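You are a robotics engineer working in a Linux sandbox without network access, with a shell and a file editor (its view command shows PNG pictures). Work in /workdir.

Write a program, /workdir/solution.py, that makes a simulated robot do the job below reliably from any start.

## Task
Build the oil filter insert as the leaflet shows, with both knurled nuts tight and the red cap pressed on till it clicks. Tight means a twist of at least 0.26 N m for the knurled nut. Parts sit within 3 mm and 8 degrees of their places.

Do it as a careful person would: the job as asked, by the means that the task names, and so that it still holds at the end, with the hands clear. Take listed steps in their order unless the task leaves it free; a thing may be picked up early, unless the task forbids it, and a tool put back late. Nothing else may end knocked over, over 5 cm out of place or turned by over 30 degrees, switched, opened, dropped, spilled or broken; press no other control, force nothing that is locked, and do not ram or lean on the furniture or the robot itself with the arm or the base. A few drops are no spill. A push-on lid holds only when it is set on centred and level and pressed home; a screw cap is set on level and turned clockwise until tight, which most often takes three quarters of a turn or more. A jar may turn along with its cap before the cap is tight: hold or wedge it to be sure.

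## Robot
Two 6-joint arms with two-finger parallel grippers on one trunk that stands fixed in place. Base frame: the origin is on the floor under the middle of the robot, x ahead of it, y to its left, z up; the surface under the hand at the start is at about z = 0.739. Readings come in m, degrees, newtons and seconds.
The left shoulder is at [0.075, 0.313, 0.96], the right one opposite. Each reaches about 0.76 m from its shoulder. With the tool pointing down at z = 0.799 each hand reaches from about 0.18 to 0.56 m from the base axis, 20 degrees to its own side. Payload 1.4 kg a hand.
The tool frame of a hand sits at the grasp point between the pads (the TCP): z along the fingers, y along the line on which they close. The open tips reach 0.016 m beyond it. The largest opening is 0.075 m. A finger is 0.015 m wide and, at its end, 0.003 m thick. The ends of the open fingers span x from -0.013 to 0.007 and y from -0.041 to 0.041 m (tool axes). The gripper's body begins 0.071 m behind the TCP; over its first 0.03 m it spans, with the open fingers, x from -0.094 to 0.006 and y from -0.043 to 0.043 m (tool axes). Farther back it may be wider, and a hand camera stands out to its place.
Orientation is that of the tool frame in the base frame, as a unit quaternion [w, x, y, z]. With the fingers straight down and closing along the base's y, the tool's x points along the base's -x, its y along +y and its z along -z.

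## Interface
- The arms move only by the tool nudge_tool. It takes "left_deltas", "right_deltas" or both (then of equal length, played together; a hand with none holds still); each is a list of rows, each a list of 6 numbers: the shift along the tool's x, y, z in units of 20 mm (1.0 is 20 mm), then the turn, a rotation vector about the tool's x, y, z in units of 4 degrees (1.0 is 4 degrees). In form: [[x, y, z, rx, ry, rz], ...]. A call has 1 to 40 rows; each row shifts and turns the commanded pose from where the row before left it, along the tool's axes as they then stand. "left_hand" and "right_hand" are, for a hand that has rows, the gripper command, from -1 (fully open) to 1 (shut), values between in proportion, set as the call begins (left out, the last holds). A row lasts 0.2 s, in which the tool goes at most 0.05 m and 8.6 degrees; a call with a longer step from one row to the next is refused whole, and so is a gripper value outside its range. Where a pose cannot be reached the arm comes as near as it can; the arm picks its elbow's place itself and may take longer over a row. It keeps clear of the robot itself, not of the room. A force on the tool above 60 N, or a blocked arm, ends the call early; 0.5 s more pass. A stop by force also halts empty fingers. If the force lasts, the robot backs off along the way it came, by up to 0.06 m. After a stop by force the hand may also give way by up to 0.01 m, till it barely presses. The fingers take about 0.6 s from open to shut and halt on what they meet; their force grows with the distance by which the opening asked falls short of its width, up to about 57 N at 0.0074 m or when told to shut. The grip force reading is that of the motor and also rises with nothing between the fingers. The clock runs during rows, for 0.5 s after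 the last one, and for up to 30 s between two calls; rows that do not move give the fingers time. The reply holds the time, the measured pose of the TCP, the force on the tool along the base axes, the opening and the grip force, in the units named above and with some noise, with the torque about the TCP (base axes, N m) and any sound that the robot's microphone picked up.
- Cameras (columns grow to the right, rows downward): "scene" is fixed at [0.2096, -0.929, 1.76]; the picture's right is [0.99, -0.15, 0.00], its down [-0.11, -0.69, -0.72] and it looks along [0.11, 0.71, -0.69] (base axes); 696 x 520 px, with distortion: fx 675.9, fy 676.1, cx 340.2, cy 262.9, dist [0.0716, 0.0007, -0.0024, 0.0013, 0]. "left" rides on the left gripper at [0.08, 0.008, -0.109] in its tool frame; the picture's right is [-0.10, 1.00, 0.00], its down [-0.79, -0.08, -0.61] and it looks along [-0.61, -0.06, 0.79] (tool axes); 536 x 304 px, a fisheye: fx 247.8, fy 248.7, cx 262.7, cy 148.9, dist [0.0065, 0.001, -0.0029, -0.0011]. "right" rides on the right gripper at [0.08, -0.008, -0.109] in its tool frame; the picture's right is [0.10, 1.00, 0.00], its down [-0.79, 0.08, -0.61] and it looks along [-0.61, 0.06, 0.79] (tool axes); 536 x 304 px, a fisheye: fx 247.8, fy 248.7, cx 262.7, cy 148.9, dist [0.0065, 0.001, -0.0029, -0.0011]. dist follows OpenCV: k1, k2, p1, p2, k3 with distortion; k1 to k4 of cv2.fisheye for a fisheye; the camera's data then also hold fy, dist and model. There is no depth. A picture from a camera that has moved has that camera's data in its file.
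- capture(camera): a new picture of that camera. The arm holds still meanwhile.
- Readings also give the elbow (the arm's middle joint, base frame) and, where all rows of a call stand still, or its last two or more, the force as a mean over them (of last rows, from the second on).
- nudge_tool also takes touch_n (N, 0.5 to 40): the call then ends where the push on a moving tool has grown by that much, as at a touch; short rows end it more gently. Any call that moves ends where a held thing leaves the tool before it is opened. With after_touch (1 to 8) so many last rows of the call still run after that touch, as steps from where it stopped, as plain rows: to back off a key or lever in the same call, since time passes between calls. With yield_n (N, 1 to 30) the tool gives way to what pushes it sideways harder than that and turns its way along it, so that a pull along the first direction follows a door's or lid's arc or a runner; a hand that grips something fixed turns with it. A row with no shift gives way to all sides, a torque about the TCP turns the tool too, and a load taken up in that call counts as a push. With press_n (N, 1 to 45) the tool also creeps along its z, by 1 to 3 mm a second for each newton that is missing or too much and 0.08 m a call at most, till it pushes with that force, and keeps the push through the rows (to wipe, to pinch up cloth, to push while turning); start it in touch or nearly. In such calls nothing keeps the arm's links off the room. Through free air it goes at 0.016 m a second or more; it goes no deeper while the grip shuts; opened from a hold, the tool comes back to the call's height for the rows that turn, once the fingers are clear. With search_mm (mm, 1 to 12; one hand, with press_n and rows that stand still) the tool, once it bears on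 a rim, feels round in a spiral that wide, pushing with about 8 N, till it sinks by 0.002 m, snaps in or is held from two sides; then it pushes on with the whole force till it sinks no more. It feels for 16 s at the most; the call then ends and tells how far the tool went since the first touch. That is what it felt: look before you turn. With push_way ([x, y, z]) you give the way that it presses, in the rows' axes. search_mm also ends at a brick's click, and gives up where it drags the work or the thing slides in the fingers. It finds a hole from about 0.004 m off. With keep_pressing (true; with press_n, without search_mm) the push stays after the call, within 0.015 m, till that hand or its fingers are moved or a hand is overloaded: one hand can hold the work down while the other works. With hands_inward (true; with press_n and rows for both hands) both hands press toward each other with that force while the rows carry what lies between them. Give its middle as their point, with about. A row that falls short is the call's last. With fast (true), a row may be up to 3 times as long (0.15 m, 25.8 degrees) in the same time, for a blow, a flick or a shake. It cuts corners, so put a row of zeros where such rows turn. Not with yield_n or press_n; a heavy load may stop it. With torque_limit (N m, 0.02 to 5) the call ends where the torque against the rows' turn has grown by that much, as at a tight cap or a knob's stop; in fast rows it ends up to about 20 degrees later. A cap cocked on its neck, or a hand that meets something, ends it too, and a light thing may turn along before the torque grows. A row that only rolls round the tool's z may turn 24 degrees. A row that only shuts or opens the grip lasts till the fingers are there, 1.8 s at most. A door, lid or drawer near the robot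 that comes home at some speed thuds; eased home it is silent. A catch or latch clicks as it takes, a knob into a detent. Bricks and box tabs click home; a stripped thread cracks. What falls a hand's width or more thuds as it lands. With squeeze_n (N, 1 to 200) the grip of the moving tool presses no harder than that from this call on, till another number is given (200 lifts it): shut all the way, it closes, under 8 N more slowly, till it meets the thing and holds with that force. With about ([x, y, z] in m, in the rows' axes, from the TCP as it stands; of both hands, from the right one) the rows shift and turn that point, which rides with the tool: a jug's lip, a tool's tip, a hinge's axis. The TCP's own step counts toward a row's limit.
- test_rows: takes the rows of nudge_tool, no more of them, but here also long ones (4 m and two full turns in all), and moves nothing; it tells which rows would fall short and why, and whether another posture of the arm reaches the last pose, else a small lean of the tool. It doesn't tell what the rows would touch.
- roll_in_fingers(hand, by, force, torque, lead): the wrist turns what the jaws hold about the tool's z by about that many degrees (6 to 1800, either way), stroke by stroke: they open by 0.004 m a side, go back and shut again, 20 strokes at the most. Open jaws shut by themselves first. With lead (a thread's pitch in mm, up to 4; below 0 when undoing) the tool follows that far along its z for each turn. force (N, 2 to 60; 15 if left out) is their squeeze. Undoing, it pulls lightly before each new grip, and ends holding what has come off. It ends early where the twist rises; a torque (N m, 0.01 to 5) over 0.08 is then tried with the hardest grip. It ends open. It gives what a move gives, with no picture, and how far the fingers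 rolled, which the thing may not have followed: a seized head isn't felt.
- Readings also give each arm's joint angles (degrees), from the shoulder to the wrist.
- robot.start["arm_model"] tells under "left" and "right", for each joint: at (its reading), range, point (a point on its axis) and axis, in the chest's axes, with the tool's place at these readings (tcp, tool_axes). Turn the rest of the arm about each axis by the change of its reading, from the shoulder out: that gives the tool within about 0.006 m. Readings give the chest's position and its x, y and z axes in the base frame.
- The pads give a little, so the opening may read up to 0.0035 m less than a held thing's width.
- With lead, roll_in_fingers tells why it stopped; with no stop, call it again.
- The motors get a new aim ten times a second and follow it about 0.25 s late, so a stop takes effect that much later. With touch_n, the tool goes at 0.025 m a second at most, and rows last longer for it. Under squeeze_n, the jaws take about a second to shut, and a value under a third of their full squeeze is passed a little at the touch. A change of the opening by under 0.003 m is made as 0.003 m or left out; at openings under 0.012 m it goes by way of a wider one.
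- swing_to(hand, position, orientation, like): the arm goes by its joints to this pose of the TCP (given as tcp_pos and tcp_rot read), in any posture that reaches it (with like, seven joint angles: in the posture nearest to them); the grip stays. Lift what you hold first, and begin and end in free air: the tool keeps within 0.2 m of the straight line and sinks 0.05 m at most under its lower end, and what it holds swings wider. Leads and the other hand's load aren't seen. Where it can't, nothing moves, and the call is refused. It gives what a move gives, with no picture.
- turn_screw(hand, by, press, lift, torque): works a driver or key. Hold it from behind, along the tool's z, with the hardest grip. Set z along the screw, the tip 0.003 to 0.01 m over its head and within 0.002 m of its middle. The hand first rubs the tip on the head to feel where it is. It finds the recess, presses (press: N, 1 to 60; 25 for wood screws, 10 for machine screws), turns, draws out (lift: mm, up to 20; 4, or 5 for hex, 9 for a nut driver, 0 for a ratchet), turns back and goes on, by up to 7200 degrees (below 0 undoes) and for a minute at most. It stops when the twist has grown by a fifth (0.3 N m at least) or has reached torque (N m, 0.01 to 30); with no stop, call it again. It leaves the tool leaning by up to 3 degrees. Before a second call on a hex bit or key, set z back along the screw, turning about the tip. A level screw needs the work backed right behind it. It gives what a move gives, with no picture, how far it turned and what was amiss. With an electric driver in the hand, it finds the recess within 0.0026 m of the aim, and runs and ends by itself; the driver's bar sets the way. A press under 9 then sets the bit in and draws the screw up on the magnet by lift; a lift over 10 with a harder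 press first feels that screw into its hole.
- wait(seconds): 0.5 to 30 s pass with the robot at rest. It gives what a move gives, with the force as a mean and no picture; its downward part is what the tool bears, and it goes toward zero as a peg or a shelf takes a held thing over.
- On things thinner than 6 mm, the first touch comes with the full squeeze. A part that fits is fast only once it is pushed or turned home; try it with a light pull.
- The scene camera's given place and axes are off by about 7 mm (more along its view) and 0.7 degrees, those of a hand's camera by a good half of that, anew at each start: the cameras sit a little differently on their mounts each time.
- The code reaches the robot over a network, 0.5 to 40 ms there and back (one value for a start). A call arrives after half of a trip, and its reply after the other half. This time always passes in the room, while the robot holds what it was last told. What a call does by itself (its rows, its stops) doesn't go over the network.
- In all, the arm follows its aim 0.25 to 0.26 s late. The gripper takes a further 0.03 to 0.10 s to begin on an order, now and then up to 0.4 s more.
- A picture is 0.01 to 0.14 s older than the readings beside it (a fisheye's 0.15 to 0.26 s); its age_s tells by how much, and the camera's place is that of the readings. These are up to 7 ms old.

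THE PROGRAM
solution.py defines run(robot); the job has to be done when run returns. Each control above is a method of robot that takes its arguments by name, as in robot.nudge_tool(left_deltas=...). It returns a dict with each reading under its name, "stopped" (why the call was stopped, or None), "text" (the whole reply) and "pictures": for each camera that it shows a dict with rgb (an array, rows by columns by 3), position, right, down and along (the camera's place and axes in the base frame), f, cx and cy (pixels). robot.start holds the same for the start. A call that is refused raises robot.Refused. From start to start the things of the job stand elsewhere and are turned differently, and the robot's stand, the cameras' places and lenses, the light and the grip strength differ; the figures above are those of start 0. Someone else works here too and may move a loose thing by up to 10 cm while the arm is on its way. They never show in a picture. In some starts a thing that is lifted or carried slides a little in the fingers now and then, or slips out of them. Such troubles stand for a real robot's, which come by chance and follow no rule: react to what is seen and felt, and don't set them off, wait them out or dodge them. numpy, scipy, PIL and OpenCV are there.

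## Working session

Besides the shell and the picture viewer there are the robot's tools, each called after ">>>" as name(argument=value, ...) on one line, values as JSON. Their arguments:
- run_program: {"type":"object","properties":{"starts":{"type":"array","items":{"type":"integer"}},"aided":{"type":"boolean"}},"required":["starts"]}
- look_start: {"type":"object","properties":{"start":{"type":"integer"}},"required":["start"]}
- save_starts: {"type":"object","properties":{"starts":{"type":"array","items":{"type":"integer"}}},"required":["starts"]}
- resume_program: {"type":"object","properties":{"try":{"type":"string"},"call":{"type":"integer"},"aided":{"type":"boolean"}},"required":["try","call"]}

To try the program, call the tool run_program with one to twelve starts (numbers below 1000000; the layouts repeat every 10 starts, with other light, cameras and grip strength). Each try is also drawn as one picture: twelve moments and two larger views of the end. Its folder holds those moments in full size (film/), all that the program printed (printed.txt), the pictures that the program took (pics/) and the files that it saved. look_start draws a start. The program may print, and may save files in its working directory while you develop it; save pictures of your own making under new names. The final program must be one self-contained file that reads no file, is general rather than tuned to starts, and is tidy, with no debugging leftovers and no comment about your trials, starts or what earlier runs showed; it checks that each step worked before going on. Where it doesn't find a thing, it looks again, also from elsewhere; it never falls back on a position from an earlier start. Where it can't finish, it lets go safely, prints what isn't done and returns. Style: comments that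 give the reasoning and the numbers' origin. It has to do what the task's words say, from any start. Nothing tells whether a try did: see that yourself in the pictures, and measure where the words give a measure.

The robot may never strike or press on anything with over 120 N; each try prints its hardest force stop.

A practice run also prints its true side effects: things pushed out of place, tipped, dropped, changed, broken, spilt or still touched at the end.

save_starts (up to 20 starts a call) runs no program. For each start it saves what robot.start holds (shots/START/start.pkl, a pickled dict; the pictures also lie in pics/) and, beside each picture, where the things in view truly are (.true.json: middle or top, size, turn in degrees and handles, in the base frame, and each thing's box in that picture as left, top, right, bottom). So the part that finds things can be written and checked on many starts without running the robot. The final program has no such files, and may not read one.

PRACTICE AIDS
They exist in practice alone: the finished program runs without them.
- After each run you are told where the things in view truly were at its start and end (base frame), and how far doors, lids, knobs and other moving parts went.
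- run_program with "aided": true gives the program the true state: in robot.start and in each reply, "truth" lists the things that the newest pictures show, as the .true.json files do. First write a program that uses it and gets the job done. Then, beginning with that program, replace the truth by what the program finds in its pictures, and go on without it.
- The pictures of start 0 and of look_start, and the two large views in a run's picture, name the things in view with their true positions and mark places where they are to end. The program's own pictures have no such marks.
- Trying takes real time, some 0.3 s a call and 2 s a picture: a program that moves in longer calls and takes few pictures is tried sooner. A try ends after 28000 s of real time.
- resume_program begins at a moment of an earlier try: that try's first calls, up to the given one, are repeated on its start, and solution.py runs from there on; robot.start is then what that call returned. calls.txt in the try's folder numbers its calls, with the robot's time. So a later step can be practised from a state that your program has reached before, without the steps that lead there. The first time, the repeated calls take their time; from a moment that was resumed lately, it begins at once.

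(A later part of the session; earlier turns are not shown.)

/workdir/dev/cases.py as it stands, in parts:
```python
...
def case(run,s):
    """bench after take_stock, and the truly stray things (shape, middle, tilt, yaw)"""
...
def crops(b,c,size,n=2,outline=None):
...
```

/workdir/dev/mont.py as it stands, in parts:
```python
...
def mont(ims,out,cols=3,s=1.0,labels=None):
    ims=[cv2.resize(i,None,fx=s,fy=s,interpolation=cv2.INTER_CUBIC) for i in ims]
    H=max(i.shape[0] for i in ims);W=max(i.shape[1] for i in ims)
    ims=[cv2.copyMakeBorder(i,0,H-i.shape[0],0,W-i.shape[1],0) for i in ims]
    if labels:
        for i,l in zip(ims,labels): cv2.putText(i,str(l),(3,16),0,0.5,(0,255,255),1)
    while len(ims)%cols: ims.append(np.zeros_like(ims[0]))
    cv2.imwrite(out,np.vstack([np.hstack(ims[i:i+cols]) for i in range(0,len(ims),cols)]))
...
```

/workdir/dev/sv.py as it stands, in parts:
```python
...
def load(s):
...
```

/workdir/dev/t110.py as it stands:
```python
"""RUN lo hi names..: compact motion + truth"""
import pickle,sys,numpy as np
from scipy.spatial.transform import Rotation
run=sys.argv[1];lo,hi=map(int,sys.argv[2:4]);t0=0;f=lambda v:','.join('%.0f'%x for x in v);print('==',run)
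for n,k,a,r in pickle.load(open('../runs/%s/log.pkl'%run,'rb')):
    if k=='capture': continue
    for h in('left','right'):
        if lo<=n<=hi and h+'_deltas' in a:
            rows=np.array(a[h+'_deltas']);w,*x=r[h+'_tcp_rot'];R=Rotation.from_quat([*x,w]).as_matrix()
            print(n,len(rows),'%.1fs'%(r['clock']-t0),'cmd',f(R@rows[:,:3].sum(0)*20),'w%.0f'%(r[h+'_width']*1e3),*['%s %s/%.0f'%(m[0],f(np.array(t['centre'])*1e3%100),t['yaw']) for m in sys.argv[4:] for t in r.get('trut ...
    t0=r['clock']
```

```bash
cd /workdir/dev; cat > t111.py <<'E'
import pickle,glob,collections,sys
C=collections.Counter()
for d in sorted(glob.glob('../runs/087_start*'))+sorted(glob.glob('../runs/059_start*'))+sorted(glob.glob('../runs/049_start*')):
    try: L=pickle.load(open(d+'/log.pkl','rb'))
    except Exception as e: continue
    out=[]
    for e in L:
        r=e[3]
        h=r.get('heard') if isinstance(r,dict) else None
        if h:
            C[h]+=1
            if 'snap' in h or 'pop' in h: out.append((e[0],e[1],h))
    print(d[8:],out)
print(C)
E
python3 t111.py | cut -c1-400; python3 t110.py 087_start85 1150 1166 cap gear shaft | cut -c1-220
```

```text
087_start82 [(1025, 'nudge_tool', 'snap')]
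087_start83 [(770, 'nudge_tool', 'snap')]
087_start84 [(771, 'nudge_tool', 'snap')]
087_start85 [(1155, 'nudge_tool', 'snap'), (1158, 'nudge_tool', 'pop')]
087_start86 [(851, 'nudge_tool', 'snap')]
087_start87 [(799, 'nudge_tool', 'snap')]
087_start88 [(801, 'nudge_tool', 'snap')]
087_start89 [(815, 'nudge_tool', 'snap')]
087_start90 [(838, 'nudge_tool', 'snap')]
087_start91 []
059_start72 [(865, 'nudge_tool', 'snap')]
059_start73 [(859, 'nudge_tool', 'snap')]
059_start74 []
059_start75 [(1145, 'nudge_tool', 'snap')]
059_start76 [(934, 'nudge_tool', 'snap')]
059_start77 []
059_start78 []
059_start79 []
059_start80 [(803, 'nudge_tool', 'snap')]
059_start81 []
049_start40 [(799, 'nudge_tool', 'snap')]
049_start41 []
049_start42 [(833, 'nudge_tool', 'snap')]
049_start43 [(792, 'nudge_tool', 'snap')]
049_start44 [(789, 'nudge_tool', 'snap'), (792, 'nudge_tool', 'pop'), (855, 'nudge_tool', 'snap')]
049_start45 []
049_start46 []
049_start47 [(801, 'nudge_tool', 'snap')]
049_start48 [(813, 'nudge_tool', 'snap')]
049_start49 []
Counter({'snap': 21, 'thud': 5, 'pop': 2, 'thud, thud': 1, 'thud, thud, thud, thud': 1, 'thud, thud, thud': 1})
== 087_start85
1150 6 1.8s cmd 1,-1,-15 w17 c 41,15,47/-148 g 40,17,7/128 s 40,17,43/-142  
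1151 4 1.4s cmd -3,5,-12 w17 c 41,17,38/-148 g 40,17,7/128 s 40,17,43/-142  
1152 4 1.3s cmd 2,-3,5 w17 c 39,18,37/-148 g 40,17,7/128 s 40,17,43/-142  
1153 4 1.3s cmd 0,-0,-2 w17 c 39,17,35/-148 g 40,17,7/128 s 40,17,43/-142  
1154 5 1.6s cmd -0,1,-13 w17 c 41,18,23/-148 g 40,17,7/128 s 40,17,44/-142  
1155 7 1.9s cmd -16,-10,-37 w17 c 40,17,22/-147 g 40,17,7/128 s 40,17,44/-142  snap
1156 18 4.2s cmd -4,-3,2 w17 c 40,17,22/-148 g 39,17,7/128 s 40,17,44/-142  
1157 4 1.3s cmd -2,4,-2 w17 c 40,17,22/-148 g 40,18,7/128 s 40,17,44/-142  
1158 6 1.6s cmd 14,9,39 w17 c 42,18,37/-134 g 39,17,7/109 s 40,17,44/-163 stopped in row 6 ( pop
1159 4 1.6s cmd 0,0,0 w27 c 43,18,25/-116 g 39,17,7/109 s 40,17,43/-163  
1160 9 2.3s cmd -24,-13,32 w27 c 43,18,25/-116 g 39,17,7/109 s 40,17,43/-163  
1161 31 6.8s cmd -477,-308,95 w27 c 43,18,25/-116 g 39,17,7/109 s 40,17,43/-163  
1162 14 3.8s cmd -2,-194,-82 w36 c 43,18,25/-116 g 39,17,7/109 s 40,17,43/-163  
1165 18 4.1s cmd 49,-56,12 w36 c 43,18,25/-116 g 39,17,7/109 s 40,17,43/-163  
```

```bash
cd /workdir; cat dev/ed.py; cat dev/cases.py | cut -c1-220; cat dev/show.py; grep -a -A12 "^7.. gear" runs/087_start91/log.txt | cut -c1-700
```

```text
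def sub(f,a,b,n=1):
    f='/workdir/'+f;s=open(f).read();assert s.count(a)>=1,(f,a);assert n!=1 or s.count(a)==1,(f,a);open(f,'w').write(s.replace(a,b))
def between(f,a,b,new):
    f='/workdir/'+f;s=open(f).read();i=s.index(a);j=s.index(b,i) if b else len(s);open(f,'w').write(s[:i]+new+s[j:])
from sv import *
lib.note=lib.say=lambda *a,**k:0
NAMES=dict(shaft=SHAFT,bush=BUSH,candle=CANDLE,tube=TUBE,nut=NUT,cap=CAP,wheel=GEAR,plate=PLATE)
CASES=[('033_start34',471),('033_start35',739),('033_start36',507),('033_start39',255),('049_start41',402),('049_start46',171),('049_start49',216),('055_start46',173),('055_start46',277)]+[('056_start%d'%s,n) for s,ns in
def case(run,s):
    """bench after take_stock, and the truly stray things (shape, middle, tilt, yaw)"""
    import glob
    s=min((int(f.split('/st')[-1][:-4]) for f in glob.glob('../runs/%s/st*.pkl'%run)),key=lambda n:abs(n-s))
    f='../tmp/case_%s_%d.pkl'%(run,s)
    if os.path.exists(f):
        b=Job.__new__(Job);b.__dict__,odd=ck.load(f,vars(lib));return b,odd
    b=bench(0,Job,'../runs/%s/st%d.pkl'%(run,s));log=pickle.load(open('../runs/%s/log.pkl'%run,'rb'));b.tried=[]
    F=[a.foot for a in b.arms];A,B=(a.model.stand[:3,3] for a in b.arms)
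    W=upright((A+B)/2,np.arctan2(*(A-B)[[1,0]])-np.pi/2)@pose(-(F[0]+F[1])/2)
    b.take_stock(b.to_do()[0].shape)
    tr={(t['name'].split()[-1],tuple(t['centre']),t.get('yaw'),t.get('tilt') or 0) for n,k,a,r in log if s-45<=n<=s for t in r.get('truth') or [] if t['name'].split()[-1] in NAMES and t['centre'][2]>.6 and 'clamping' not
    tr=[(NAMES[n],point(W,c),tilt,yaw) for n,c,yaw,tilt in sorted(tr)]
    d=lambda x:min([t.middle-x[1] for t in b.things if t.shape is x[0]]+[EZ],key=norm)
    off=np.median([d(x) for x in tr if norm(d(x))<.012],0)
    odd=[]
    for x in tr:
        if b.lacking(x[0])>0 and norm(d(x)-off)>.006 and abs(x[1][1])<.6 and not any(o[0] is x[0] and norm(o[1]-x[1]-off)<.01 for o in odd): odd.append((x[0],x[1]+off,*x[2:]))
    ck.dump((b.__dict__,odd),f,vars(lib));return b,odd
def crops(b,c,size,n=2,outline=None):
    cols=b.columns();V=sorted(b.views,key=lambda v:norm(v.eye-c)-v.sees(c[None]+5*MM*EZ,cols)[0]-v.framed(v.pixels(c),25))[:n];ims=[]
    for v in V:
        u=v.pixels(c);s=200/(size*v.focus[0]/norm(v.eye-c));A=np.array([[s,0,100-u[0]*s],[0,s,100-u[1]*s]])
        im=cv2.warpAffine(((v.picture['rgb'][...,::-1]/255.)**.8*255).astype(np.uint8),A,(200,200),flags=cv2.INTER_CUBIC)
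        if outline:
            for p in v.pixels(outline(v)[:,:3])@A[:,:2].T+A[:,2]: cv2.circle(im,tuple((p*8).round().astype(int).tolist()),4,(0,255,0),-1,cv2.LINE_AA,3)
        ims.append(im[::-1,::-1].copy())
    return ims
if __name__=='__main__':
    ims=[];L=[]
    for k,(run,s) in enumerate(CASES):
        b,odd=case(run,s);print(k,run[-2:],s,[(x[0].name,(x[1]*1e3).round().astype(int).tolist(),x[2]) for x in odd])
        for x in odd: ims+=crops(b,x[1],1.3*max(x[0].height,2*x[0].radius)+.05);L+=['%d %s'%(k,x[0].name),'']
    mont(ims,'../tmp/m.png',10,labels=L)
"""show.py run n1 n2 ... : shots with overlays"""
from sv import *
import sys
d=ck.load('../runs/%s/shots.pkl'%sys.argv[1],vars(lib));ims=[];L=[]
if len(sys.argv)<3: print([s['n'] for s in d['shots']])
for s in d['shots']:
    if str(s['n']) in sys.argv[2:]:
        v=s['view'];v.T=s['T0'];TH=s['things']
        out=[sh.outline(v,T,np.vstack([a.columns(shifted(b,-2*MM*EZ),MM) for a,b in TH if b is not T and not (sh is BASE and a is BASE_FOOT)])) for sh,T in TH]
        im=cv2.resize(((v.picture['rgb'][...,::-1]/255.)**.7*255).astype(np.uint8),None,fx=1.8,fy=1.8,interpolation=cv2.INTER_CUBIC)
        for u in (v.pixels(np.vstack(out)[:,:3])+.5)*1.8-.5: cv2.circle(im,tuple((u*8).round().astype(int).tolist()),5,(0,255,0),-1,cv2.LINE_AA,3)
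        ims.append(im);L.append(s['n'])
        if os.environ.get('TR'): print(s['n'],[(t['name'],t['centre'],t.get('yaw'),{k:x for k,x in t.items() if k not in('name','centre','yaw','box','size')}) for t in s['truth'] or [] if any(k in t['name'] for k in os.environ['TR'].split(','))])
if ims: mont(ims,'../tmp/m.png',2,labels=L)
780 gear r 45/8  seen 1.4,0.8,-0.4 90 at 0.8,0.4,1.2 grip 0.5,0.4,-0.3 82  grip 0.1,-0.0,-0.2 77  square -1.9,-0.3,0.3 -1 73 hover -0.9,0.6,13.3 end -0.1,0.0,-1.0 seen 1.2,0.8,0.1 29 TROUBLE 805 the gear is not where it should be
855 stock 16 seat cap 2.5,1.3,-0.9 35 seat gear 1.1,-0.7,-10.3 33 seat nut -0.3,-0.5,0.8 89 seat nut -0.2,-0.1,0.4 86 seat top  -1.7,-0.4,0.9 78 found cand -57.6,-161.6,-0.5 96 found cand -85.9,173.5,-0.1 96 found shaf -148.5,383.2,0.3 98 found cap 78.8,295.2,0.0 91 lacking ['gear']
 sought gear 103.2,-458.6,8.8 39 40  sought gear 96.9,-454.9,-1.0 4 32  sought gear -49.3,-24.0,140.6 37 35 934 stock 32 seat cap 2.6,0.9,0.3 34 seat nut -1.0,-0.7,1.0 88 seat nut -0.5,0.1,0.4 78 seat top  -1.1,0.1,0.1 71 found cand -86.2,173.6,0.0 96 found cand -57.5,-161.3,-0.7 95 found shaf -148.6,383.2,0.8 97 found cap 78.6,295.1,0.4 92 lacking ['gear']
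 sought gear 128.9,-434.3,3.5 25 38  sought gear 241.1,151.4,22.2 19 65  TROUBLE 953 no hand can bring a gear to its place
1002 stock 16 seat gear 1.0,1.4,-3.9 29 seat nut 0.0,0.3,0.1 91 seat nut -0.2,-0.1,0.5 83 seat top  -1.0,0.1,0.4 71 found cand -58.0,-161.1,-0.7 98 found cand -85.9,174.1,-0.5 97 found shaf -148.7,383.4,0.5 97 found cap 79.1,295.3,0.2 92 lacking ['gear']
 sought gear 87.1,-448.1,4.4 4 34  sought gear -43.6,-142.6,69.2 22 47  sought gear -47.9,-32.5,151.8 2 28 1079 stock 32 seat gear 0.2,-0.9,-7.1 22 seat nut -0.1,0.1,0.2 89 seat nut -0.4,-0.0,1.0 87 seat top  -1.0,0.1,0.4 71 found cand -85.7,174.0,-0.5 98 found cand -57.9,-161.1,-0.7 97 found shaf -148.6,383.3,0.7 97 found cap 79.2,295.4,0.1 92 lacking ['gear']
 sought gear -66.9,-193.3,26.7 20 31  sought gear -7.2,-25.9,138.6 90 46  sought gear -185.3,299.7,-4.5 26 29  TROUBLE 1107 no loose gear is to be seen
1156 stock 16 seat gear 1.1,1.2,-3.9 31 seat nut -0.6,-0.4,0.7 85 seat nut 1.1,-1.1,-0.7 88 seat top  -0.7,-0.6,0.0 73 found cand -85.9,173.7,-0.2 96 found cand -58.0,-161.2,-0.5 93 found shaf -148.6,383.2,0.5 97 found cap 78.4,295.4,0.5 92 lacking ['gear']
 sought gear -182.7,289.2,10.7 0 18  sought gear -104.8,160.5,48.9 5 50 1175 gear l 45/8  seen -8.6,-7.3,0.2 40 TROUBLE 1178 the gear is not where it should be
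1227 stock 16 seat gear -0.0,-0.2,24.8 31 seat nut -0.3,-0.1,0.5 85 seat nut 0.3,-0.0,-0.2 85 seat top  -1.2,-0.3,0.4 77 found cand -57.7,-161.1,-0.8 98 found cand -85.8,173.9,-0.6 96 found shaf -148.4,383.1,0.6 97 found cap 79.0,295.7,-0.1 93 lacking ['gear']
 sought gear -171.2,294.5,34.4 42 20  sought gear -88.1,-206.7,26.4 28 17  sought gear -104.7,189.2,37.3 2 21 1307 stock 32 seat gear -1.3,0.2,-4.1 32 seat nut -0.1,-0.2,0.4 86 seat nut 0.1,-0.0,-0.0 84 seat top  -1.0,-0.2,0.4 75 found cand -57.6,-161.2,-0.7 97 found cand -85.6,174.1,-0.1 96 found shaf -148.3,383.6,0.4 97 found cap 79.2,295.6,0.0 93 lacking ['gear']
 sought gear -111.1,147.5,-2.1 31 29  sought gear -193.1,274.7,34.9 36 18  sought gear 101.3,-440.8,-0.4 38 49  TROUBLE 1338 no loose gear is to be seen
1388 stock 16 seat gear -2.2,-0.5,-5.9 27 seat nut 0.2,-0.1,0.1 84 seat nut -0.4,0.2,0.6 85 seat top  -0.5,0.2,-0.3 75 found cand -58.0,-160.7,-0.5 98 found cand -85.7,173.8,-0.2 93 found shaf -148.6,383.1,1.0 97 found cap 78.6,295.8,0.0 89 lacking ['gear']
```

```bash
cd /workdir; cat src/c_parts.py
```

```text
# ---------------------------------------------------------------- the kit
# For clearance, what stands on the bench is a set of posts: upright boxes with rounded corners,
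# as rows of x, y, yaw, half length, half width, rounding radius and top.

def post(centre, radius, top, half=(0, 0), yaw=0.0):
    return np.array([[centre[0], centre[1], yaw, *half, radius, top]])


def ball_row(a, b, radius, count):
    return np.c_[np.linspace(a, b, count), np.full(count, radius)]


class Shape:
    """A part that is round about its z axis, measured in mm from its lowest point.

    sections are (from z, to z, radius there, radius here), circles are (z, radius) of the rims and
    colour borders that show, bores are (z, radius) of dark holes; more is any further outline.
    face is the height of the edges by which it is searched for, holds are the heights at which
    the fingers may take it, with their tips above floor, period is the turn after which it looks
    and fits the same, tilts are the angles of its axis at which it can rest on a flat top, and
    warm are the sections of brass, bronze or red plastic.
    """

    def __init__(self, name, sections, circles=(), bores=(), more=(), sides=None,
                 face=0, holds=(), floor=0, period=0, tilts=(0,), warm=(), paint=None, close_up=None):
        self.name, self.face, self.holds, self.period = name, face * MM, np.array(holds) * MM, period * DEG
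        self.sections, self.floor, self.paint = np.array(sections, float) * MM, floor * MM, paint
        self.sides = self.sections if sides is None else self.sections[list(sides)]
        self.height, self.radius = self.sections[:, 1].max(), self.sections[:, 2:].max()
        edges = [circle_edge(r * MM, z * MM) for z, r in circles]
        edges += [circle_edge(r * MM, z * MM, brighter=1) for z, r in bores]
        self.edges = np.vstack(edges + list(more) + [np.zeros((0, 10))])
        self.close_up = self.edges if close_up is None else np.vstack(close_up)
        self.balls = np.vstack([self.section_balls(*section) for section in self.sections])
        self.rests = [self.resting(tilt * DEG) for tilt in tilts]
        self.rim = self.rim_points(warm)

    def rim_points(self, warm):
        """Opposite pairs of points on the silhouette: z, radius, angle from its side toward its top
        end, and 1 where the part is warmer in colour than the bench, or -1."""
        rows, slim = [], self.height > 4 * self.radius
        for k, (low, high, r0, r1) in enumerate(self.sections):
            count, warmth = int((high - low) / min(18 * MM, self.height / 3) + 0.75), 1 if k in warm else -1
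            rows += [(low + t * (high - low), r0 + t * (r1 - r0), angle, warmth)
                     for t in (np.arange(count) + 0.5) / count for angle in (0, np.pi)]
        foot, head = self.sections[[0, -1] if slim else [self.sections[:, 2].argmax()] * 2]
        for angle in np.linspace(0, np.pi, 3 if slim else 5 + int(self.radius / (13 * MM)))[1:-1]:
            rows += [(foot[0], foot[2], angle - np.pi, warmth), (head[1], head[3], angle, warmth)]
        return np.array(rows)

    def resting(self, tilt):
        """The pose with that tilt in which the middle is over the origin and the lowest point at 0."""
        lowest = (self.sections[:, :2] * np.cos(tilt) - self.sections[:, 2:] * np.sin(tilt)).min()
        return pose([-self.height / 2 * np.sin(tilt), 0, -lowest], turn(1, tilt))

    @staticmethod
    def section_balls(low, high, *radii):
        radius, half = max(radii), (high - low) / 2
        if half >= radius:
            return ball_row((low + radius) * EZ, (high - radius) * EZ, radius, int(2 * half / radius))
        half = max(half, 3 * MM)
        centres = np.vstack([ring(r, int(r / (2 * MM)) + 3, low + half)
                             for r in np.arange(radius - half, 0, -16 * MM)] + [(low + half) * EZ])
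        return np.c_[centres, np.full(len(centres), half)]

    def width_at(self, z):
        """What the pads, 8 mm to either side of z, close on."""
        low, high = self.sections[:, :2].T
        return 2 * self.sections[(low < z + 8 * MM) & (high > z - 8 * MM), 2:].max()

    def columns(self, T, grow=0.0):
        low, high, radius = self.sections[:, 0], self.sections[:, 1], self.sections[:, 2:]
        radius = radius.max(1) if grow >= 0 else radius.min(1)
        return np.c_[T[:3, 3] + np.outer(low - grow, T[:3, 2]), np.tile(T[:3, 2], (len(low), 1)),
                     high - low + 2 * grow, radius + grow]

    def posts(self, T):
        axis, rows = T[:3, 2], []
        level = norm(axis[:2])
        if self.radius > self.height and level > 0.04:  # a leaning disc fills little of its box
            return np.vstack([post(centre, radius, centre[2] + radius)
                              for centre, radius in zip(apply(T, self.balls[:, :3]), self.balls[:, 3])])
        for low, high, *radii in self.sections:
            middle, half = point(T, (low + high) / 2 * EZ), (high - low) / 2
            top = middle[2] + half * abs(axis[2]) + max(radii) * level
            # Seen from above, a leaning cylinder is a box whose corners are the rounder the steeper it is.
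            corner = max(radii) * abs(axis[2])
            rows.append(post(middle, corner, top, (half * level, max(radii) - corner),
                             np.arctan2(axis[1], axis[0])))
        return np.vstack(rows)

    def outline(self, view, T, others=()):
        """The edges that show in the view with the thing at T among other columns."""
        eye = point(inv(T), view.eye)
        far, bearing = np.hypot(eye[0], eye[1]) + 1e-9, np.arctan2(eye[1], eye[0])
        edges = [self.close_up if norm(eye) < 0.27 else self.edges]
        for low, high, r0, r1 in self.sides:
            grazing = (r0 + (eye[2] - low) * (r1 - r0) / (high - low)) / far
            for side in (-1, 1) if abs(grazing) < 0.9 else ():
                out = turn(2, bearing + side * np.arccos(grazing))[:, 0]
                edges.append(line_edge(out * r0 + EZ * low, out * r1 + EZ * high, out))
        outline = carried(T, np.vstack(edges))
        hiding = np.vstack([self.columns(T, -0.15 * MM), np.reshape(others, (-1, 8))])
        return outline[view.sees(outline[:, :3], hiding)]

    def tint(self, views, T, others=()):
        """About 1 where the views show the shape's paint, if it has any, with the thing at T."""
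        if self.paint is None:
            return 1.0
        spots, hue = apply(T, self.paint[0]), self.paint[1]
        light = np.vstack([sample(v.light, v.pixels(spots))[v.sees(spots, others)] for v in views] + [np.ones(3)])
        return np.median(np.log(light + DARKNESS) @ hue)


class Block(Shape):
    """A rack: a box on the bench, with its half sides and its top in mm."""

    def __init__(self, name, half, top, period):
        self.half = np.array(half) * MM
        super().__init__(name, [(0, top, min(half), min(half))], more=[box_edge(self.half, top * MM)],
                         sides=[], face=top, period=period)

    def posts(self, T):
        return post(T[:3, 3], 0, self.height, self.half, yaw_of(T))


class Thing:
    """A shape at its pose T. It has to rise by depth to come free of what it sits in or on; on
    the way down, the close fit begins at the height mouth."""

    def __init__(self, shape, T, depth=0.0, mouth=None):
        self.shape, self.T, self.depth, self.mouth = shape, T, depth, depth if mouth is None else mouth

    @property
    def place(self):
        return self.T[:3, 3]

    @property
    def middle(self):
        return point(self.T, self.shape.height / 2 * EZ)


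def gear_teeth():
    """24 teeth between the radii of 23 and 27 mm; the first is 4.5 degrees from the square's axis."""
    angles = (15 * np.arange(24)[:, None] + 4.5 + [-4.7, -1.7, 1.7, 4.7]).ravel() * DEG
    corners = turn(2, angles)[:, :, 0] * np.tile([23, 27, 27, 23], 24)[:, None] * MM + 14 * MM * EZ
    along = unit(np.roll(corners, -1, 0) - corners)
    return np.c_[(np.roll(corners, -1, 0) + corners) / 2, along, np.cross(along, EZ), np.zeros(96)]


def square_edges(levels):
    """The edges of each face of a square post, given as (z, half side) in mm."""
    edges = []
    for (low, a), (high, b) in zip(levels, levels[1:]):
        corners = np.array([[a, -a, low], [a, a, low], [b, b, high], [b, -b, high]]) * MM
        out = unit(np.array([high - low, 0, a - b]))
        edges += [line_edge(corners[k - 1], corners[k], out, 0, 0.7 * MM) for k in range(3)]
    return np.vstack([carried(upright(0 * EZ, yaw * DEG), np.vstack(edges)) for yaw in range(0, 360, 90)])


# Weights for the logarithms of red, green and blue light. They give 1 for a pale red cap and for
# the plate's yellow rings, and about 0 for grey steel; wood and brass give about 0 with RED, too.
RED, YELLOW = np.array([1, -1.6, 0.6]) / 1.3, np.array([0.5, 0.5, -1]) / 1.1
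DISC_TOP, PLATE_TOP, CAP_LEVEL = 40 * MM, 146 * MM, 178 * MM
PITCH_RADIUS = 60 * MM
STATIONS = ring(PITCH_RADIUS, 10, phase=np.pi / 2)[:, :2]
ROD_PLACES, SOCKETS = STATIONS[[0, 5]], STATIONS[[1, 2, 3, 4, 6, 7, 8, 9]]
BASE = Shape("base", [(8, 40, 78, 78)], circles=[(40, 78)], bores=[(40, 12.5)], sides=[],
             more=[circle_edge(8.5 * MM, DISC_TOP, s, 1) for s in SOCKETS])
BASE_FOOT = Block("base", (90, 90), 8, 90)
ROD = Shape("rod", [(0, 116, 4, 4), (116, 122, 4, 2)], circles=[(122, 2)])
RACK = Block("candle rack", (52.7, 52.7), 24, 90)
HOLDER = Block("shaft holder", (26, 84), 32, 180)
BUSH = Shape("bush", [(0, 2, 10, 12), (2, 17, 12, 12), (17, 29, 18, 17.6)], sides=[1, 2],
             circles=[(2, 12), (17, 18), (29, 17.6)], bores=[(29, 8.4)], face=29, holds=[23], floor=17,
             tilts=[0, 180, 90, 68], warm=[0, 1, 2])
SHAFT = Shape("shaft", [(0, 26, 7, 7), (26, 32, 12, 12), (32, 106, 9, 9), (106, 138, 7, 7),
                        (138, 151, 6, 6), (151, 161, 2.5, 2.5)], sides=[0, 1, 2, 3],
              circles=[(26, 12), (32, 12), (106, 9), (138, 7)], holds=[70, 92, 122], period=90, tilts=[92.5, 0])
SQUARE = square_edges([(1, 5), (12, 5), (15, 2.5)])  # the shaft's, from the level of the gear's foot
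CANDLE = Shape("candle", [(0, 16, 8, 8), (16, 24, 11, 11), (24, 108, 10.5, 10.5), (108, 116, 11, 11),
                          (116, 119, 7, 7), (119, 127, 7, 3)],
               circles=[(16, 11), (24, 11), (108, 11), (116, 11), (116, 7), (127, 3)], holds=[78, 98, 112],
               tilts=[90, 0], warm=[1, 3])
TUBE = Shape("tube", [(0, 100, 8, 8)], circles=[(0, 8), (100, 8)], bores=[(100, 5.2)],
             holds=[50, 70, 83, 94], tilts=[90, 0])
PLATE = Shape("top plate", [(0, 6, 75, 75), (6, 22, 17.5, 17.5)], circles=[(6, 75), (22, 17.5)],
              bores=[(22, 7.6)], sides=[1], face=6, holds=[15], floor=6, period=180,
              more=[circle_edge(7.6 * MM, 6 * MM, s) for s in SOCKETS]
              + [circle_edge(r * MM, 6 * MM, s) for s in ROD_PLACES for r in (4.6, 9.3)],
              paint=(np.vstack([ring(7 * MM, 6, 6 * MM) + [*s, 0] for s in ROD_PLACES]), YELLOW))
NUT = Shape("nut", [(0, 4, 10, 10), (4, 16, 12.8, 12.8)], circles=[(0, 10), (4, 12.8), (16, 12.8)],
            bores=[(16, 4.2)], sides=[1], face=16, holds=[9], tilts=[0, 180, 90], warm=[0, 1])
GEAR_HOLE = box_edge((5.7 * MM, 5.7 * MM), 14 * MM, 1, 0.8 * MM)
GEAR = Shape("gear", [(0, 14, 27, 27)], circles=[(14, 24)], sides=[], face=14, holds=[8], period=90,
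             more=[GEAR_HOLE], close_up=[GEAR_HOLE, gear_teeth()])
CAP = Shape("cap", [(0, 13, 9, 9), (13, 15, 9, 7)], circles=[(0, 9), (13, 9)], bores=[(0, 3)], sides=[0],
            face=13, holds=[8], paint=(ring(5 * MM, 8, 9 * MM), RED), tilts=[0, 180, 90], warm=[0, 1])
STOWAGE = {  # what each rack holds: shape, where its foot is, and how deep it sits, in mm
    RACK: [(CANDLE, (x, y, 8), 16) for x in (-28, 28) for y in (-28, 28)],
    HOLDER: [(SHAFT, (0, 0, 6), 26), (TUBE, (0, -58, 32), 23), (TUBE, (0, 58, 32), 23)]}
WEIGHTS = {BUSH: 1.2, SHAFT: 2.4, CANDLE: 0.8, TUBE: 0.9, PLATE: 3.0, NUT: 0.5, GEAR: 1.9, CAP: 0.05}  # newtons
# Shaft and bush are both loose, and may rattle and leap for as long as the one is rocked on the
# other. So these parts are let go the moment they are down.
ON_SHAFT = (SHAFT, PLATE, GEAR, CAP)
STEPS = [  # the leaflet's: shape, places (the far candles first), and foot, depth and mouth in mm
    (BUSH, [(0, 0)], 23, 17, 17), (SHAFT, [(0, 0)], 26, 26, 26),
    (CANDLE, SOCKETS[np.argsort(-SOCKETS[:, 0])], 24, 16, 16), (TUBE, ROD_PLACES, 40, 122, 122),
    (PLATE, [(0, 0)], 140, 47, 35), (NUT, ROD_PLACES, 152.3, 9.7, 9.7),
    (GEAR, [(0, 0)], 162.5, 24.5, 12), (CAP, [(0, 0)], CAP_LEVEL / MM, 9, 9)]
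KIT = {RACK: 2, HOLDER: 1, **{shape: len(places) for shape, places, *_ in STEPS}}
```

```bash
cd /workdir/dev; cat > t112.py <<'E'
from cases import *
b,odd=case('087_start91',855)
print([(x[0].name,(x[1]*1e3).round(),x[2:]) for x in odd])
c=odd[0][1] if odd else np.array([-.038,-.023,.168])
ims=crops(b,c,.2,8)
ims=[cv2.resize(i,None,fx=1.6,fy=1.6) for i in ims]
mont(ims,'../tmp/m.png',4,labels=list(range(8)))
E
time python3 t112.py; python3 t110.py 087_start91 796 806 wheel shaft | cut -c1-200
```

```text
[('gear', array([-35., -28., 173.]), (90, -32.0))]
== 087_start91
797 7 2.1s cmd -5,-1,-23 w52 w 86,99,41/-95 s 86,0,40/176  
798 6 1.7s cmd -1,0,-17 w52 w 85,99,24/-95 s 86,0,40/176  
799 4 1.4s cmd -0,1,-7 w52 w 84,1,19/-95 s 86,0,40/176  
800 4 1.3s cmd 2,-3,-1 w52 w 84,1,17/-95 s 86,0,41/176  
801 5 1.5s cmd -6,-6,-30 w52 w 86,0,4/-95 s 86,0,41/175  
802 4 1.5s cmd 0,0,0 w62 w 50,74,7/-32 s 87,0,41/-30  
803 9 2.4s cmd -3,4,46 w62 w 50,74,7/-32 s 87,0,41/-30  
806 36 7.9s cmd -489,-352,97 w62 w 50,74,7/-32 s 87,0,41/-30  
real	0m12.126s
user	0m10.739s
sys	0m1.400s
```

View /workdir/tmp/m.png

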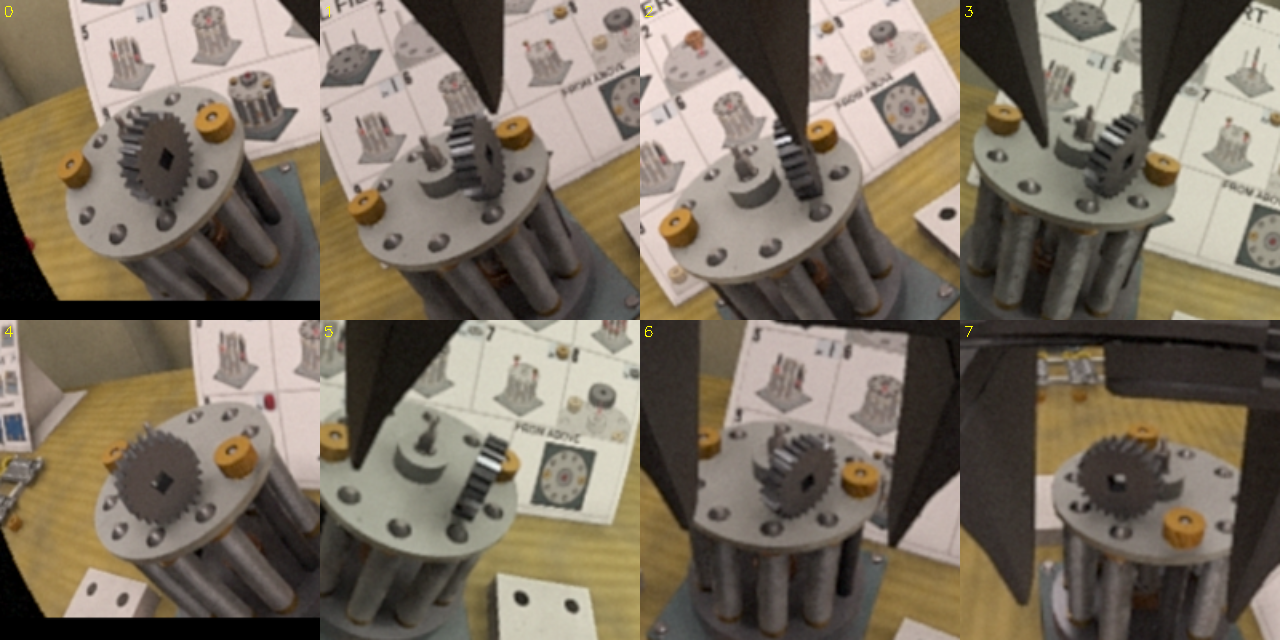

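```bash
cd /workdir/dev; grep -l "CASES" *.py | xargs ls -lt | head -5; f=$(grep -l "CASES" t*.py | xargs ls -t | head -1); cat $f | cut -c1-260; cat ck.py; grep -n "heard" ../src/*.py *.py | grep -v "^lib.py" | cut -c1-140 | head -20
```

```text
-rw-r--r-- 1 agent agent  717 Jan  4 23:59 t93.py
-rw-r--r-- 1 agent agent  600 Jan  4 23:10 t79.py
-rw-r--r-- 1 agent agent 2362 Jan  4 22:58 t83.py
-rw-r--r-- 1 agent agent  698 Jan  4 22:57 t82.py
-rw-r--r-- 1 agent agent  723 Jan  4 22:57 t81.py
from cases import *
import sys
for k in map(int,sys.argv[1:]):
    b,odd=case(*CASES[k])
    for shape in {x[0] for x in odd}:
        C=[x for x in odd if x[0] is shape];c=C[0][1][:2]
        s,g=b.guesses(shape,b.views,c-.04,c+.04)[0];g.depth=g.mouth=b.depth_of(g);b.things.append(g)
        seat=next(x for x in b.seats if x.shape is shape and x not in b.things);t0=time.time()
        try:
            x,arm,i,pl=b.plan([g],seat);res='%s %.0f %s'%(arm.name[0],LEANS[i[1]]/DEG,'' if pl is seat else 'stop %.0f'%(lean_of(pl.T)/DEG))
        except Trouble as e: res='FAIL'
        print(k,shape.name,(g.middle*1e3).round(),round(lean_of(g.T)/DEG),'depth',round(g.depth*1e3),res,'%.0fs'%(time.time()-t0),flush=True)
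"""checkpoints: pickle the job without robot; classes and shapes by name"""
import pickle,io
def dump(obj,path,G):
    names={id(v):k for k,v in G.items() if (isinstance(v,type) and v.__module__==G['Thing'].__module__) or isinstance(v,G['Shape'])}
    class P(pickle.Pickler):
        def persistent_id(s,o):
            if id(o) in names: return names[id(o)]
            if type(o).__name__ in('Rec','Fake'): return '@robot'
        def reducer_override(s,o):
            if isinstance(o,G['View']): return (G['View'],(o.picture,o.T,o.blockers))
            return NotImplemented
    f=open(path,'wb') if isinstance(path,str) else path;P(f,4).dump(obj);f.flush()
def load(path,G,robot=None):
    class U(pickle.Unpickler):
        def persistent_load(s,k): return robot if k=='@robot' else G[k]
    import os
    if path.endswith('shots.pkl') and not os.path.exists(path):
        f=open(path[:-3]+'bin','rb');S=[]
        try:
            while 1: S.append(U(f).load())
        except EOFError: pass
        L=path.replace('shots','log');return dict(shots=S,log=pickle.load(open(L,'rb')) if os.path.exists(L) else [])
    return U(open(path,'rb')).load()
../src/f_arm.py:19:        self.heard = ""
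../src/f_arm.py:31:        self.heard += reply.get("heard") or ""
../src/k_job.py:67:            listener.heard = ""
../src/k_job.py:144:            note(str(force), offset(arm.carried, pose(CAP_LEVEL * EZ)), arm.heard)
../src/k_job.py:146:            if any("snap" in listener.heard for listener in self.arms) and cap.place[2] < CAP_LEVEL + 4 * MM and force >
ev.py:7:        if r.get('stopped') and 'torque' not in r['stopped'] or r.get('heard'): print(n,k,r.get('heard'),(r.get('stopped') or '')[:1
main_d.py:15:        R+=[arm.rest(11,opening=op,squeeze_n=200),arm.reply.get('heard')]
main_d.py:16:        R+=[arm.glide(nom),arm.reply.get('heard')]
main_g.py:5:    arm=Arm.__new__(Arm);arm.__dict__=old['arms'][0].__dict__;arm.heard='';arm.load=0.;arm.read(robot.start);arm.forget_aim()
main_g.py:9:        say(tag,np.array(arm.reply['left_ft_force']),arm.carried[:3,3]*1e3,c['centre'],c['tilt'],arm.heard,(arm.aim-arm.q)/DEG,a
mc.py:12:def push(a,f): a.heard='snap'
t102.py:14:            print(n,len(rows),'%.1fs'%(r['clock']-t0),'cmd',R@rows[:,:3].sum(0)*20,'got',p-prev[h],'F',np.array(r[h+'_ft_force'])
t110.py:10:            print(n,len(rows),'%.1fs'%(r['clock']-t0),'cmd',f(R@rows[:,:3].sum(0)*20),'w%.0f'%(r[h+'_width']*1e3),*['%s %s/%.0f'%
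t111.py:9:        h=r.get('heard') if isinstance(r,dict) else None
t59.py:7:        print(n,np.round(r[s+'_ft_force']).astype(int),(p-p0).round(1),c['centre'],c.get('tilt'),r.get('heard') or '',end=' | ' if 
t70.py:8:        if last: print(n,k[:4],*[(x[0],len(a[x+'_deltas']),r[x+'_tcp_pos'],r[x+'_width']) for x in h],*new[:3],(r.get('stopped') or
texts.py:6:    extra=[l for l in t.split('\n') if not re.match(r'(clock|left_|right_|chest|heard|picture|truth)',l) and l.strip()]
```

```bash
cd /workdir; cat src/i_plan.py src/g_space.py
```

```text
# ---------------------------------------------------------------- choosing grasps
# A grasp is given by the height along the part, the lean from its axis, and the spin about it.

LEANS, SPINS = np.arange(-175, 181, 5) * DEG, np.arange(48) * 7.5 * DEG
WIDE, NARROW, PINCH = 6.5 * MM, 4 * MM, 3 * MM  # between open finger and part: on taking, on letting go, at least
FREE = 8 * MM  # how far above what it sat in a part begins and ends its way
BRISK = 12 * MM  # a row's step where a part slides in its seat


def grasp_poses(shape):
    """Tool poses in the part's frame (holds x leans x spins)."""
    poses, along, beside = [], np.cos(LEANS), abs(np.sin(LEANS))
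    for hold in shape.holds:
        # Near its top, a part is taken by the middle of the finger's tip; lower down, by the whole
        # pad. From the side, the tips end short of the bench on which it may lie.
        beyond = np.where(beside > 0.85, np.minimum(shape.width_at(hold) / 2 - (2 + 2 * abs(along)) * MM, 8 * MM),
                          8 * MM if hold > shape.height - 16 * MM else 14 * MM)
        tip = beyond * abs(along) + 5 * MM * beside + 2.5 * MM
        height = np.where(along > 0, np.maximum(hold, shape.floor + tip), np.minimum(hold, shape.height - tip))
        back = pose(MM * EX + np.outer(beyond - FINGERTIP[2], EZ))
        poses.append(pose(height[:, None, None] * EZ, attitude(SPINS, LEANS[:, None])) @ back[:, None])
    return np.array(poses)


def discomfort(gaps, room):
    """0 with 6 mm to spare all round and 10 degrees at each joint; about 1 for each that is used up."""
    cost = (np.clip(1 - gaps / (6 * MM), 0, None) ** 2).sum(-1) + np.clip(1 - room / (10 * DEG), 0, None) ** 2
    return np.where((gaps.min(-1) > 0.5 * MM) & (room > 0), cost, np.inf)


def rate_poses(space, tools, rise, opening, leeway=0.0):
    """The cost of each tool pose, from which the tool also has to go straight up by rise."""
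    cost = np.full(tools.shape[:-2], np.inf)
    fit = tools[..., 2, 2] < -np.cos(68 * DEG)
    q, room = space.arm.model.joints(tools[fit])
    room = np.minimum(room, space.arm.model.joints(shifted(tools[fit], rise * EZ))[1])
    fit[fit] = room > 0
    if fit.any():
        q = q[room > 0]
        # The wrist is calibrated best about its middle.
        twist = 0.04 * ((q[:, 4] - np.pi / 2) ** 2 + q[:, 5] ** 2)
        cost[fit] = discomfort(space.gaps(q, opening) + leeway, room[room > 0]) + twist
    return cost


def rate_grasps(space, thing, gap):
    """The cost of each grasp on a thing where it is, or where it is to go. At a pinch, the hand
    may brush the bench and what is low."""
    shape = thing.shape
    space = space.beside(thing)
    leeway = np.r_[space.posts[:, 6] < DISC_TOP + 5 * MM, 1, 0, 0] * 3 * MM * (gap == PINCH)
    return np.array([rate_poses(space, thing.T @ tools, thing.depth + FREE, shape.width_at(hold) + 2 * gap, leeway)
                     for hold, tools in zip(shape.holds, grasp_poses(shape))])


def best_grasp(shape, taking, leaving):
    """The cost and the index of the grasp that suits both taking and leaving a part best."""
    alike = round(2 * np.pi / shape.period) if shape.period else len(SPINS)
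    leaving = np.tile(leaving.reshape(*leaving.shape[:2], alike, -1).min(2), alike)
    # A steep hand sees the part's foot and hardly sags. A low hold gives that foot a short
    # lever, and leaves a part that slides some length to slide on.
    holds = shape.holds[:, None, None]
    cost = taking + leaving + (LEANS[:, None] - 15 * DEG) ** 2 + 4 * holds + 0.2 * (holds > shape.height - 20 * MM)
    return cost.min(), np.unravel_index(cost.argmin(), cost.shape)


def way_out(space, T, opening):
    """A pose straight behind or above T at which the open fingers are well clear of everything."""
    lengths, options = np.arange(0, 101, 5) * MM, []
    for up, back in ((1, 0), (1, 1), (0, 1), (-0.4, 1)):
        poses = shifted(T, lengths[:, None] * unit(up * EZ - back * T[:3, 2]))
        q, room = space.arm.model.joints(poses)
        gaps = space.clearance(q, opening)
        reached = np.logical_and.accumulate(room > min(room[0], 0) - 0.8 * DEG) & (lengths > 0)
        pinched = np.maximum.accumulate(np.maximum(min(gaps[0], 4 * MM) - MM - gaps, 0))
        merit = np.minimum(gaps, 15 * MM) - 0.1 * abs(lengths - 45 * MM) + 0.01 * np.minimum(room, 5 * DEG)
        options += zip((merit - 5 * pinched)[reached], poses[reached])
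    if not options:
        raise Trouble("the hand has no way out")
    return max(options, key=lambda option: option[0])[1]


# ---------------------------------------------------------------- clearance and routes

def post_gaps(centres, radii, posts):
    """The least gap between each set of balls (sets x balls x 3) and each post, up to 4 cm."""
    gaps = np.full((len(centres), len(posts)), 40 * MM)
    x, y, z = np.moveaxis(centres.astype(np.float32), -1, 0)
    reach = (radii + 40 * MM).astype(np.float32)
    for k, (px, py, yaw, length, width, radius, top) in enumerate(posts.tolist()):
        size = reach + (radius + np.hypot(length, width))
        i, j = np.nonzero((z - reach < top) & (abs(x - px) < size) & (abs(y - py) < size))
        if len(i):
            dx, dy, up = x[i, j] - px, y[i, j] - py, z[i, j] - top
            u = abs(dx * np.cos(yaw) + dy * np.sin(yaw)) - length
            v = abs(dy * np.cos(yaw) - dx * np.sin(yaw)) - width
            out = corner_gap(u, v) - radius
            np.minimum.at(gaps[:, k], i, corner_gap(out, up) - radii[j])
    return gaps


def corner_gap(u, v):
    return np.hypot(np.maximum(u, 0), np.maximum(v, 0)) + np.minimum(np.maximum(u, v), 0)


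class Space:
    """The room that an arm has among the posts and beside the other arm."""
    APART = 30 * MM  # the robot stops short of its own limbs at about half of this

    def __init__(self, arm, posts, other=None, loaded=True):
        self.arm, self.posts, self.other, self.loaded = arm, posts, other, loaded
        self.others = None
        if other:
            centres, radii = other.balls(other.q, other.width)
            self.others = centres[radii > 7 * MM], radii[radii > 7 * MM] + self.APART

    def beside(self, thing):
        return Space(self.arm, np.vstack([self.posts, thing.shape.posts(thing.T)]), self.other, False)

    def gaps(self, q, width):
        """For each posture: the gap to each post, under the fingers, under the rest, to the other arm."""
        centres, radii = self.arm.balls(q, width, self.loaded)
        under = centres[..., 2] - radii
        fingers = 2 * len(FINGER_BALLS)
        apart = np.full(len(q), 40 * MM)
        if self.others:
            big = radii > 7 * MM
            between = cdist(centres[:, big].reshape(-1, 3), self.others[0]) - self.others[1]
            apart = (between.min(1).reshape(len(q), -1) - radii[big]).min(1)
        return np.c_[post_gaps(centres, radii, self.posts), under[:, :fingers].min(1),
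                     under[:, fingers:].min(1), apart]

    def clearance(self, q, width):
        return self.gaps(np.atleast_2d(q), width).min(1)

    def route(self, goal, width, rng):
        """Corner postures of a short clear way to goal, as wide as can be had, or None.

        Near its two ends the way may be as tight as these ends are."""
        ends = np.array([self.arm.q, goal])
        tight = self.clearance(ends, width) - 2 * MM

        def advance(a, b):
            """How much of the straight leg from a to b is clear (0 to 1)."""
            leg = np.linspace(a, b, int(stride(a, b) / (8 * MM)) + 3)[1:]
            wanted = np.minimum((tight + 0.1 * stride(leg[:, None], ends)).min(1), margin * MM)
            return np.logical_and.accumulate(self.clearance(leg, width) >= wanted).mean()

        for count, margin in ((30, 22), (100, 14), (250, 9), (700, 5)):
            way = joined_trees(ends, self.cloud(ends, count, rng), advance)
            if way:
                return shortened(shortened(way[::-1], advance)[::-1], advance)[1:]
        return None

    def cloud(self, ends, count, rng):
        """Postures straight above and behind the two ends, and count more about the way between."""
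        poses = [shifted(T, (up * EZ - back * unit(T[:3, 2] * [1, 1, 0])) * MM)
                 for back, up in grid([0, 30, 90], [170, 100, 45]) for T in self.arm.model.tool(ends)]
        T = self.arm.model.tool(ends[0] + np.outer(rng.uniform(-0.3, 1.3, count).clip(0, 1), ends[1] - ends[0]))
        size = rng.uniform(0.3, 1, (count, 1))
        shift = rng.uniform([-0.16, -0.1, -0.03], [0.05, 0.1, 0.25], (count, 3)) * size
        swing = Rotation.from_rotvec(rng.normal([0, -0.2, 0], [0.2, 0.3, 0.4], (count, 3)) * size)
        q, room = self.arm.model.joints(np.vstack([poses, pose(T[:, :3, 3] + shift, swing.as_matrix() @ T[:, :3, :3])]))
        return q[room > 1 * DEG]


def stride(a, b):
    """About how far the hand goes between two postures."""
    return norm((a - b) * [0.55, 0.5, 0.45, 0.28, 0.22, 0.14], axis=-1)


def joined_trees(ends, cloud, advance):
    """Grows a tree of clear legs from each end, by turns toward the cloud and toward each other."""
    def grow(tree, target):
        branch = tree[np.argmin(stride(np.array([branch[-1] for branch in tree]), target))]
        share = advance(branch[-1], target)
        if share > 0:
            branch = branch + [branch[-1] + (target - branch[-1]) * (1 if share == 1 else 0.8 * share)]
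            tree.append(branch)
        return branch, share == 1

    trees = [[[end]] for end in ends]
    for target, side in itertools.product([ends[1], *cloud], (0, 1)):
        branch, _ = grow(trees[side], target)
        other, met = grow(trees[1 - side], branch[-1])
        if met:
            return (branch + other[-2::-1])[::1 - 2 * side]
    return None


def shortened(way, advance):
    """The way with each corner put as far along it as a clear leg reaches."""
    marks = [way[0]] + [q for a, b in zip(way, way[1:]) for q in np.linspace(a, b, int(stride(a, b) / 0.06) + 2)[1:]]
    kept = [0]
    while kept[-1] < len(marks) - 1:
        at = kept[-1]
        kept.append(next((k for k in range(len(marks) - 1, at + 1, -1) if advance(marks[at], marks[k]) == 1), at + 1))
    return [marks[k] for k in kept]
```

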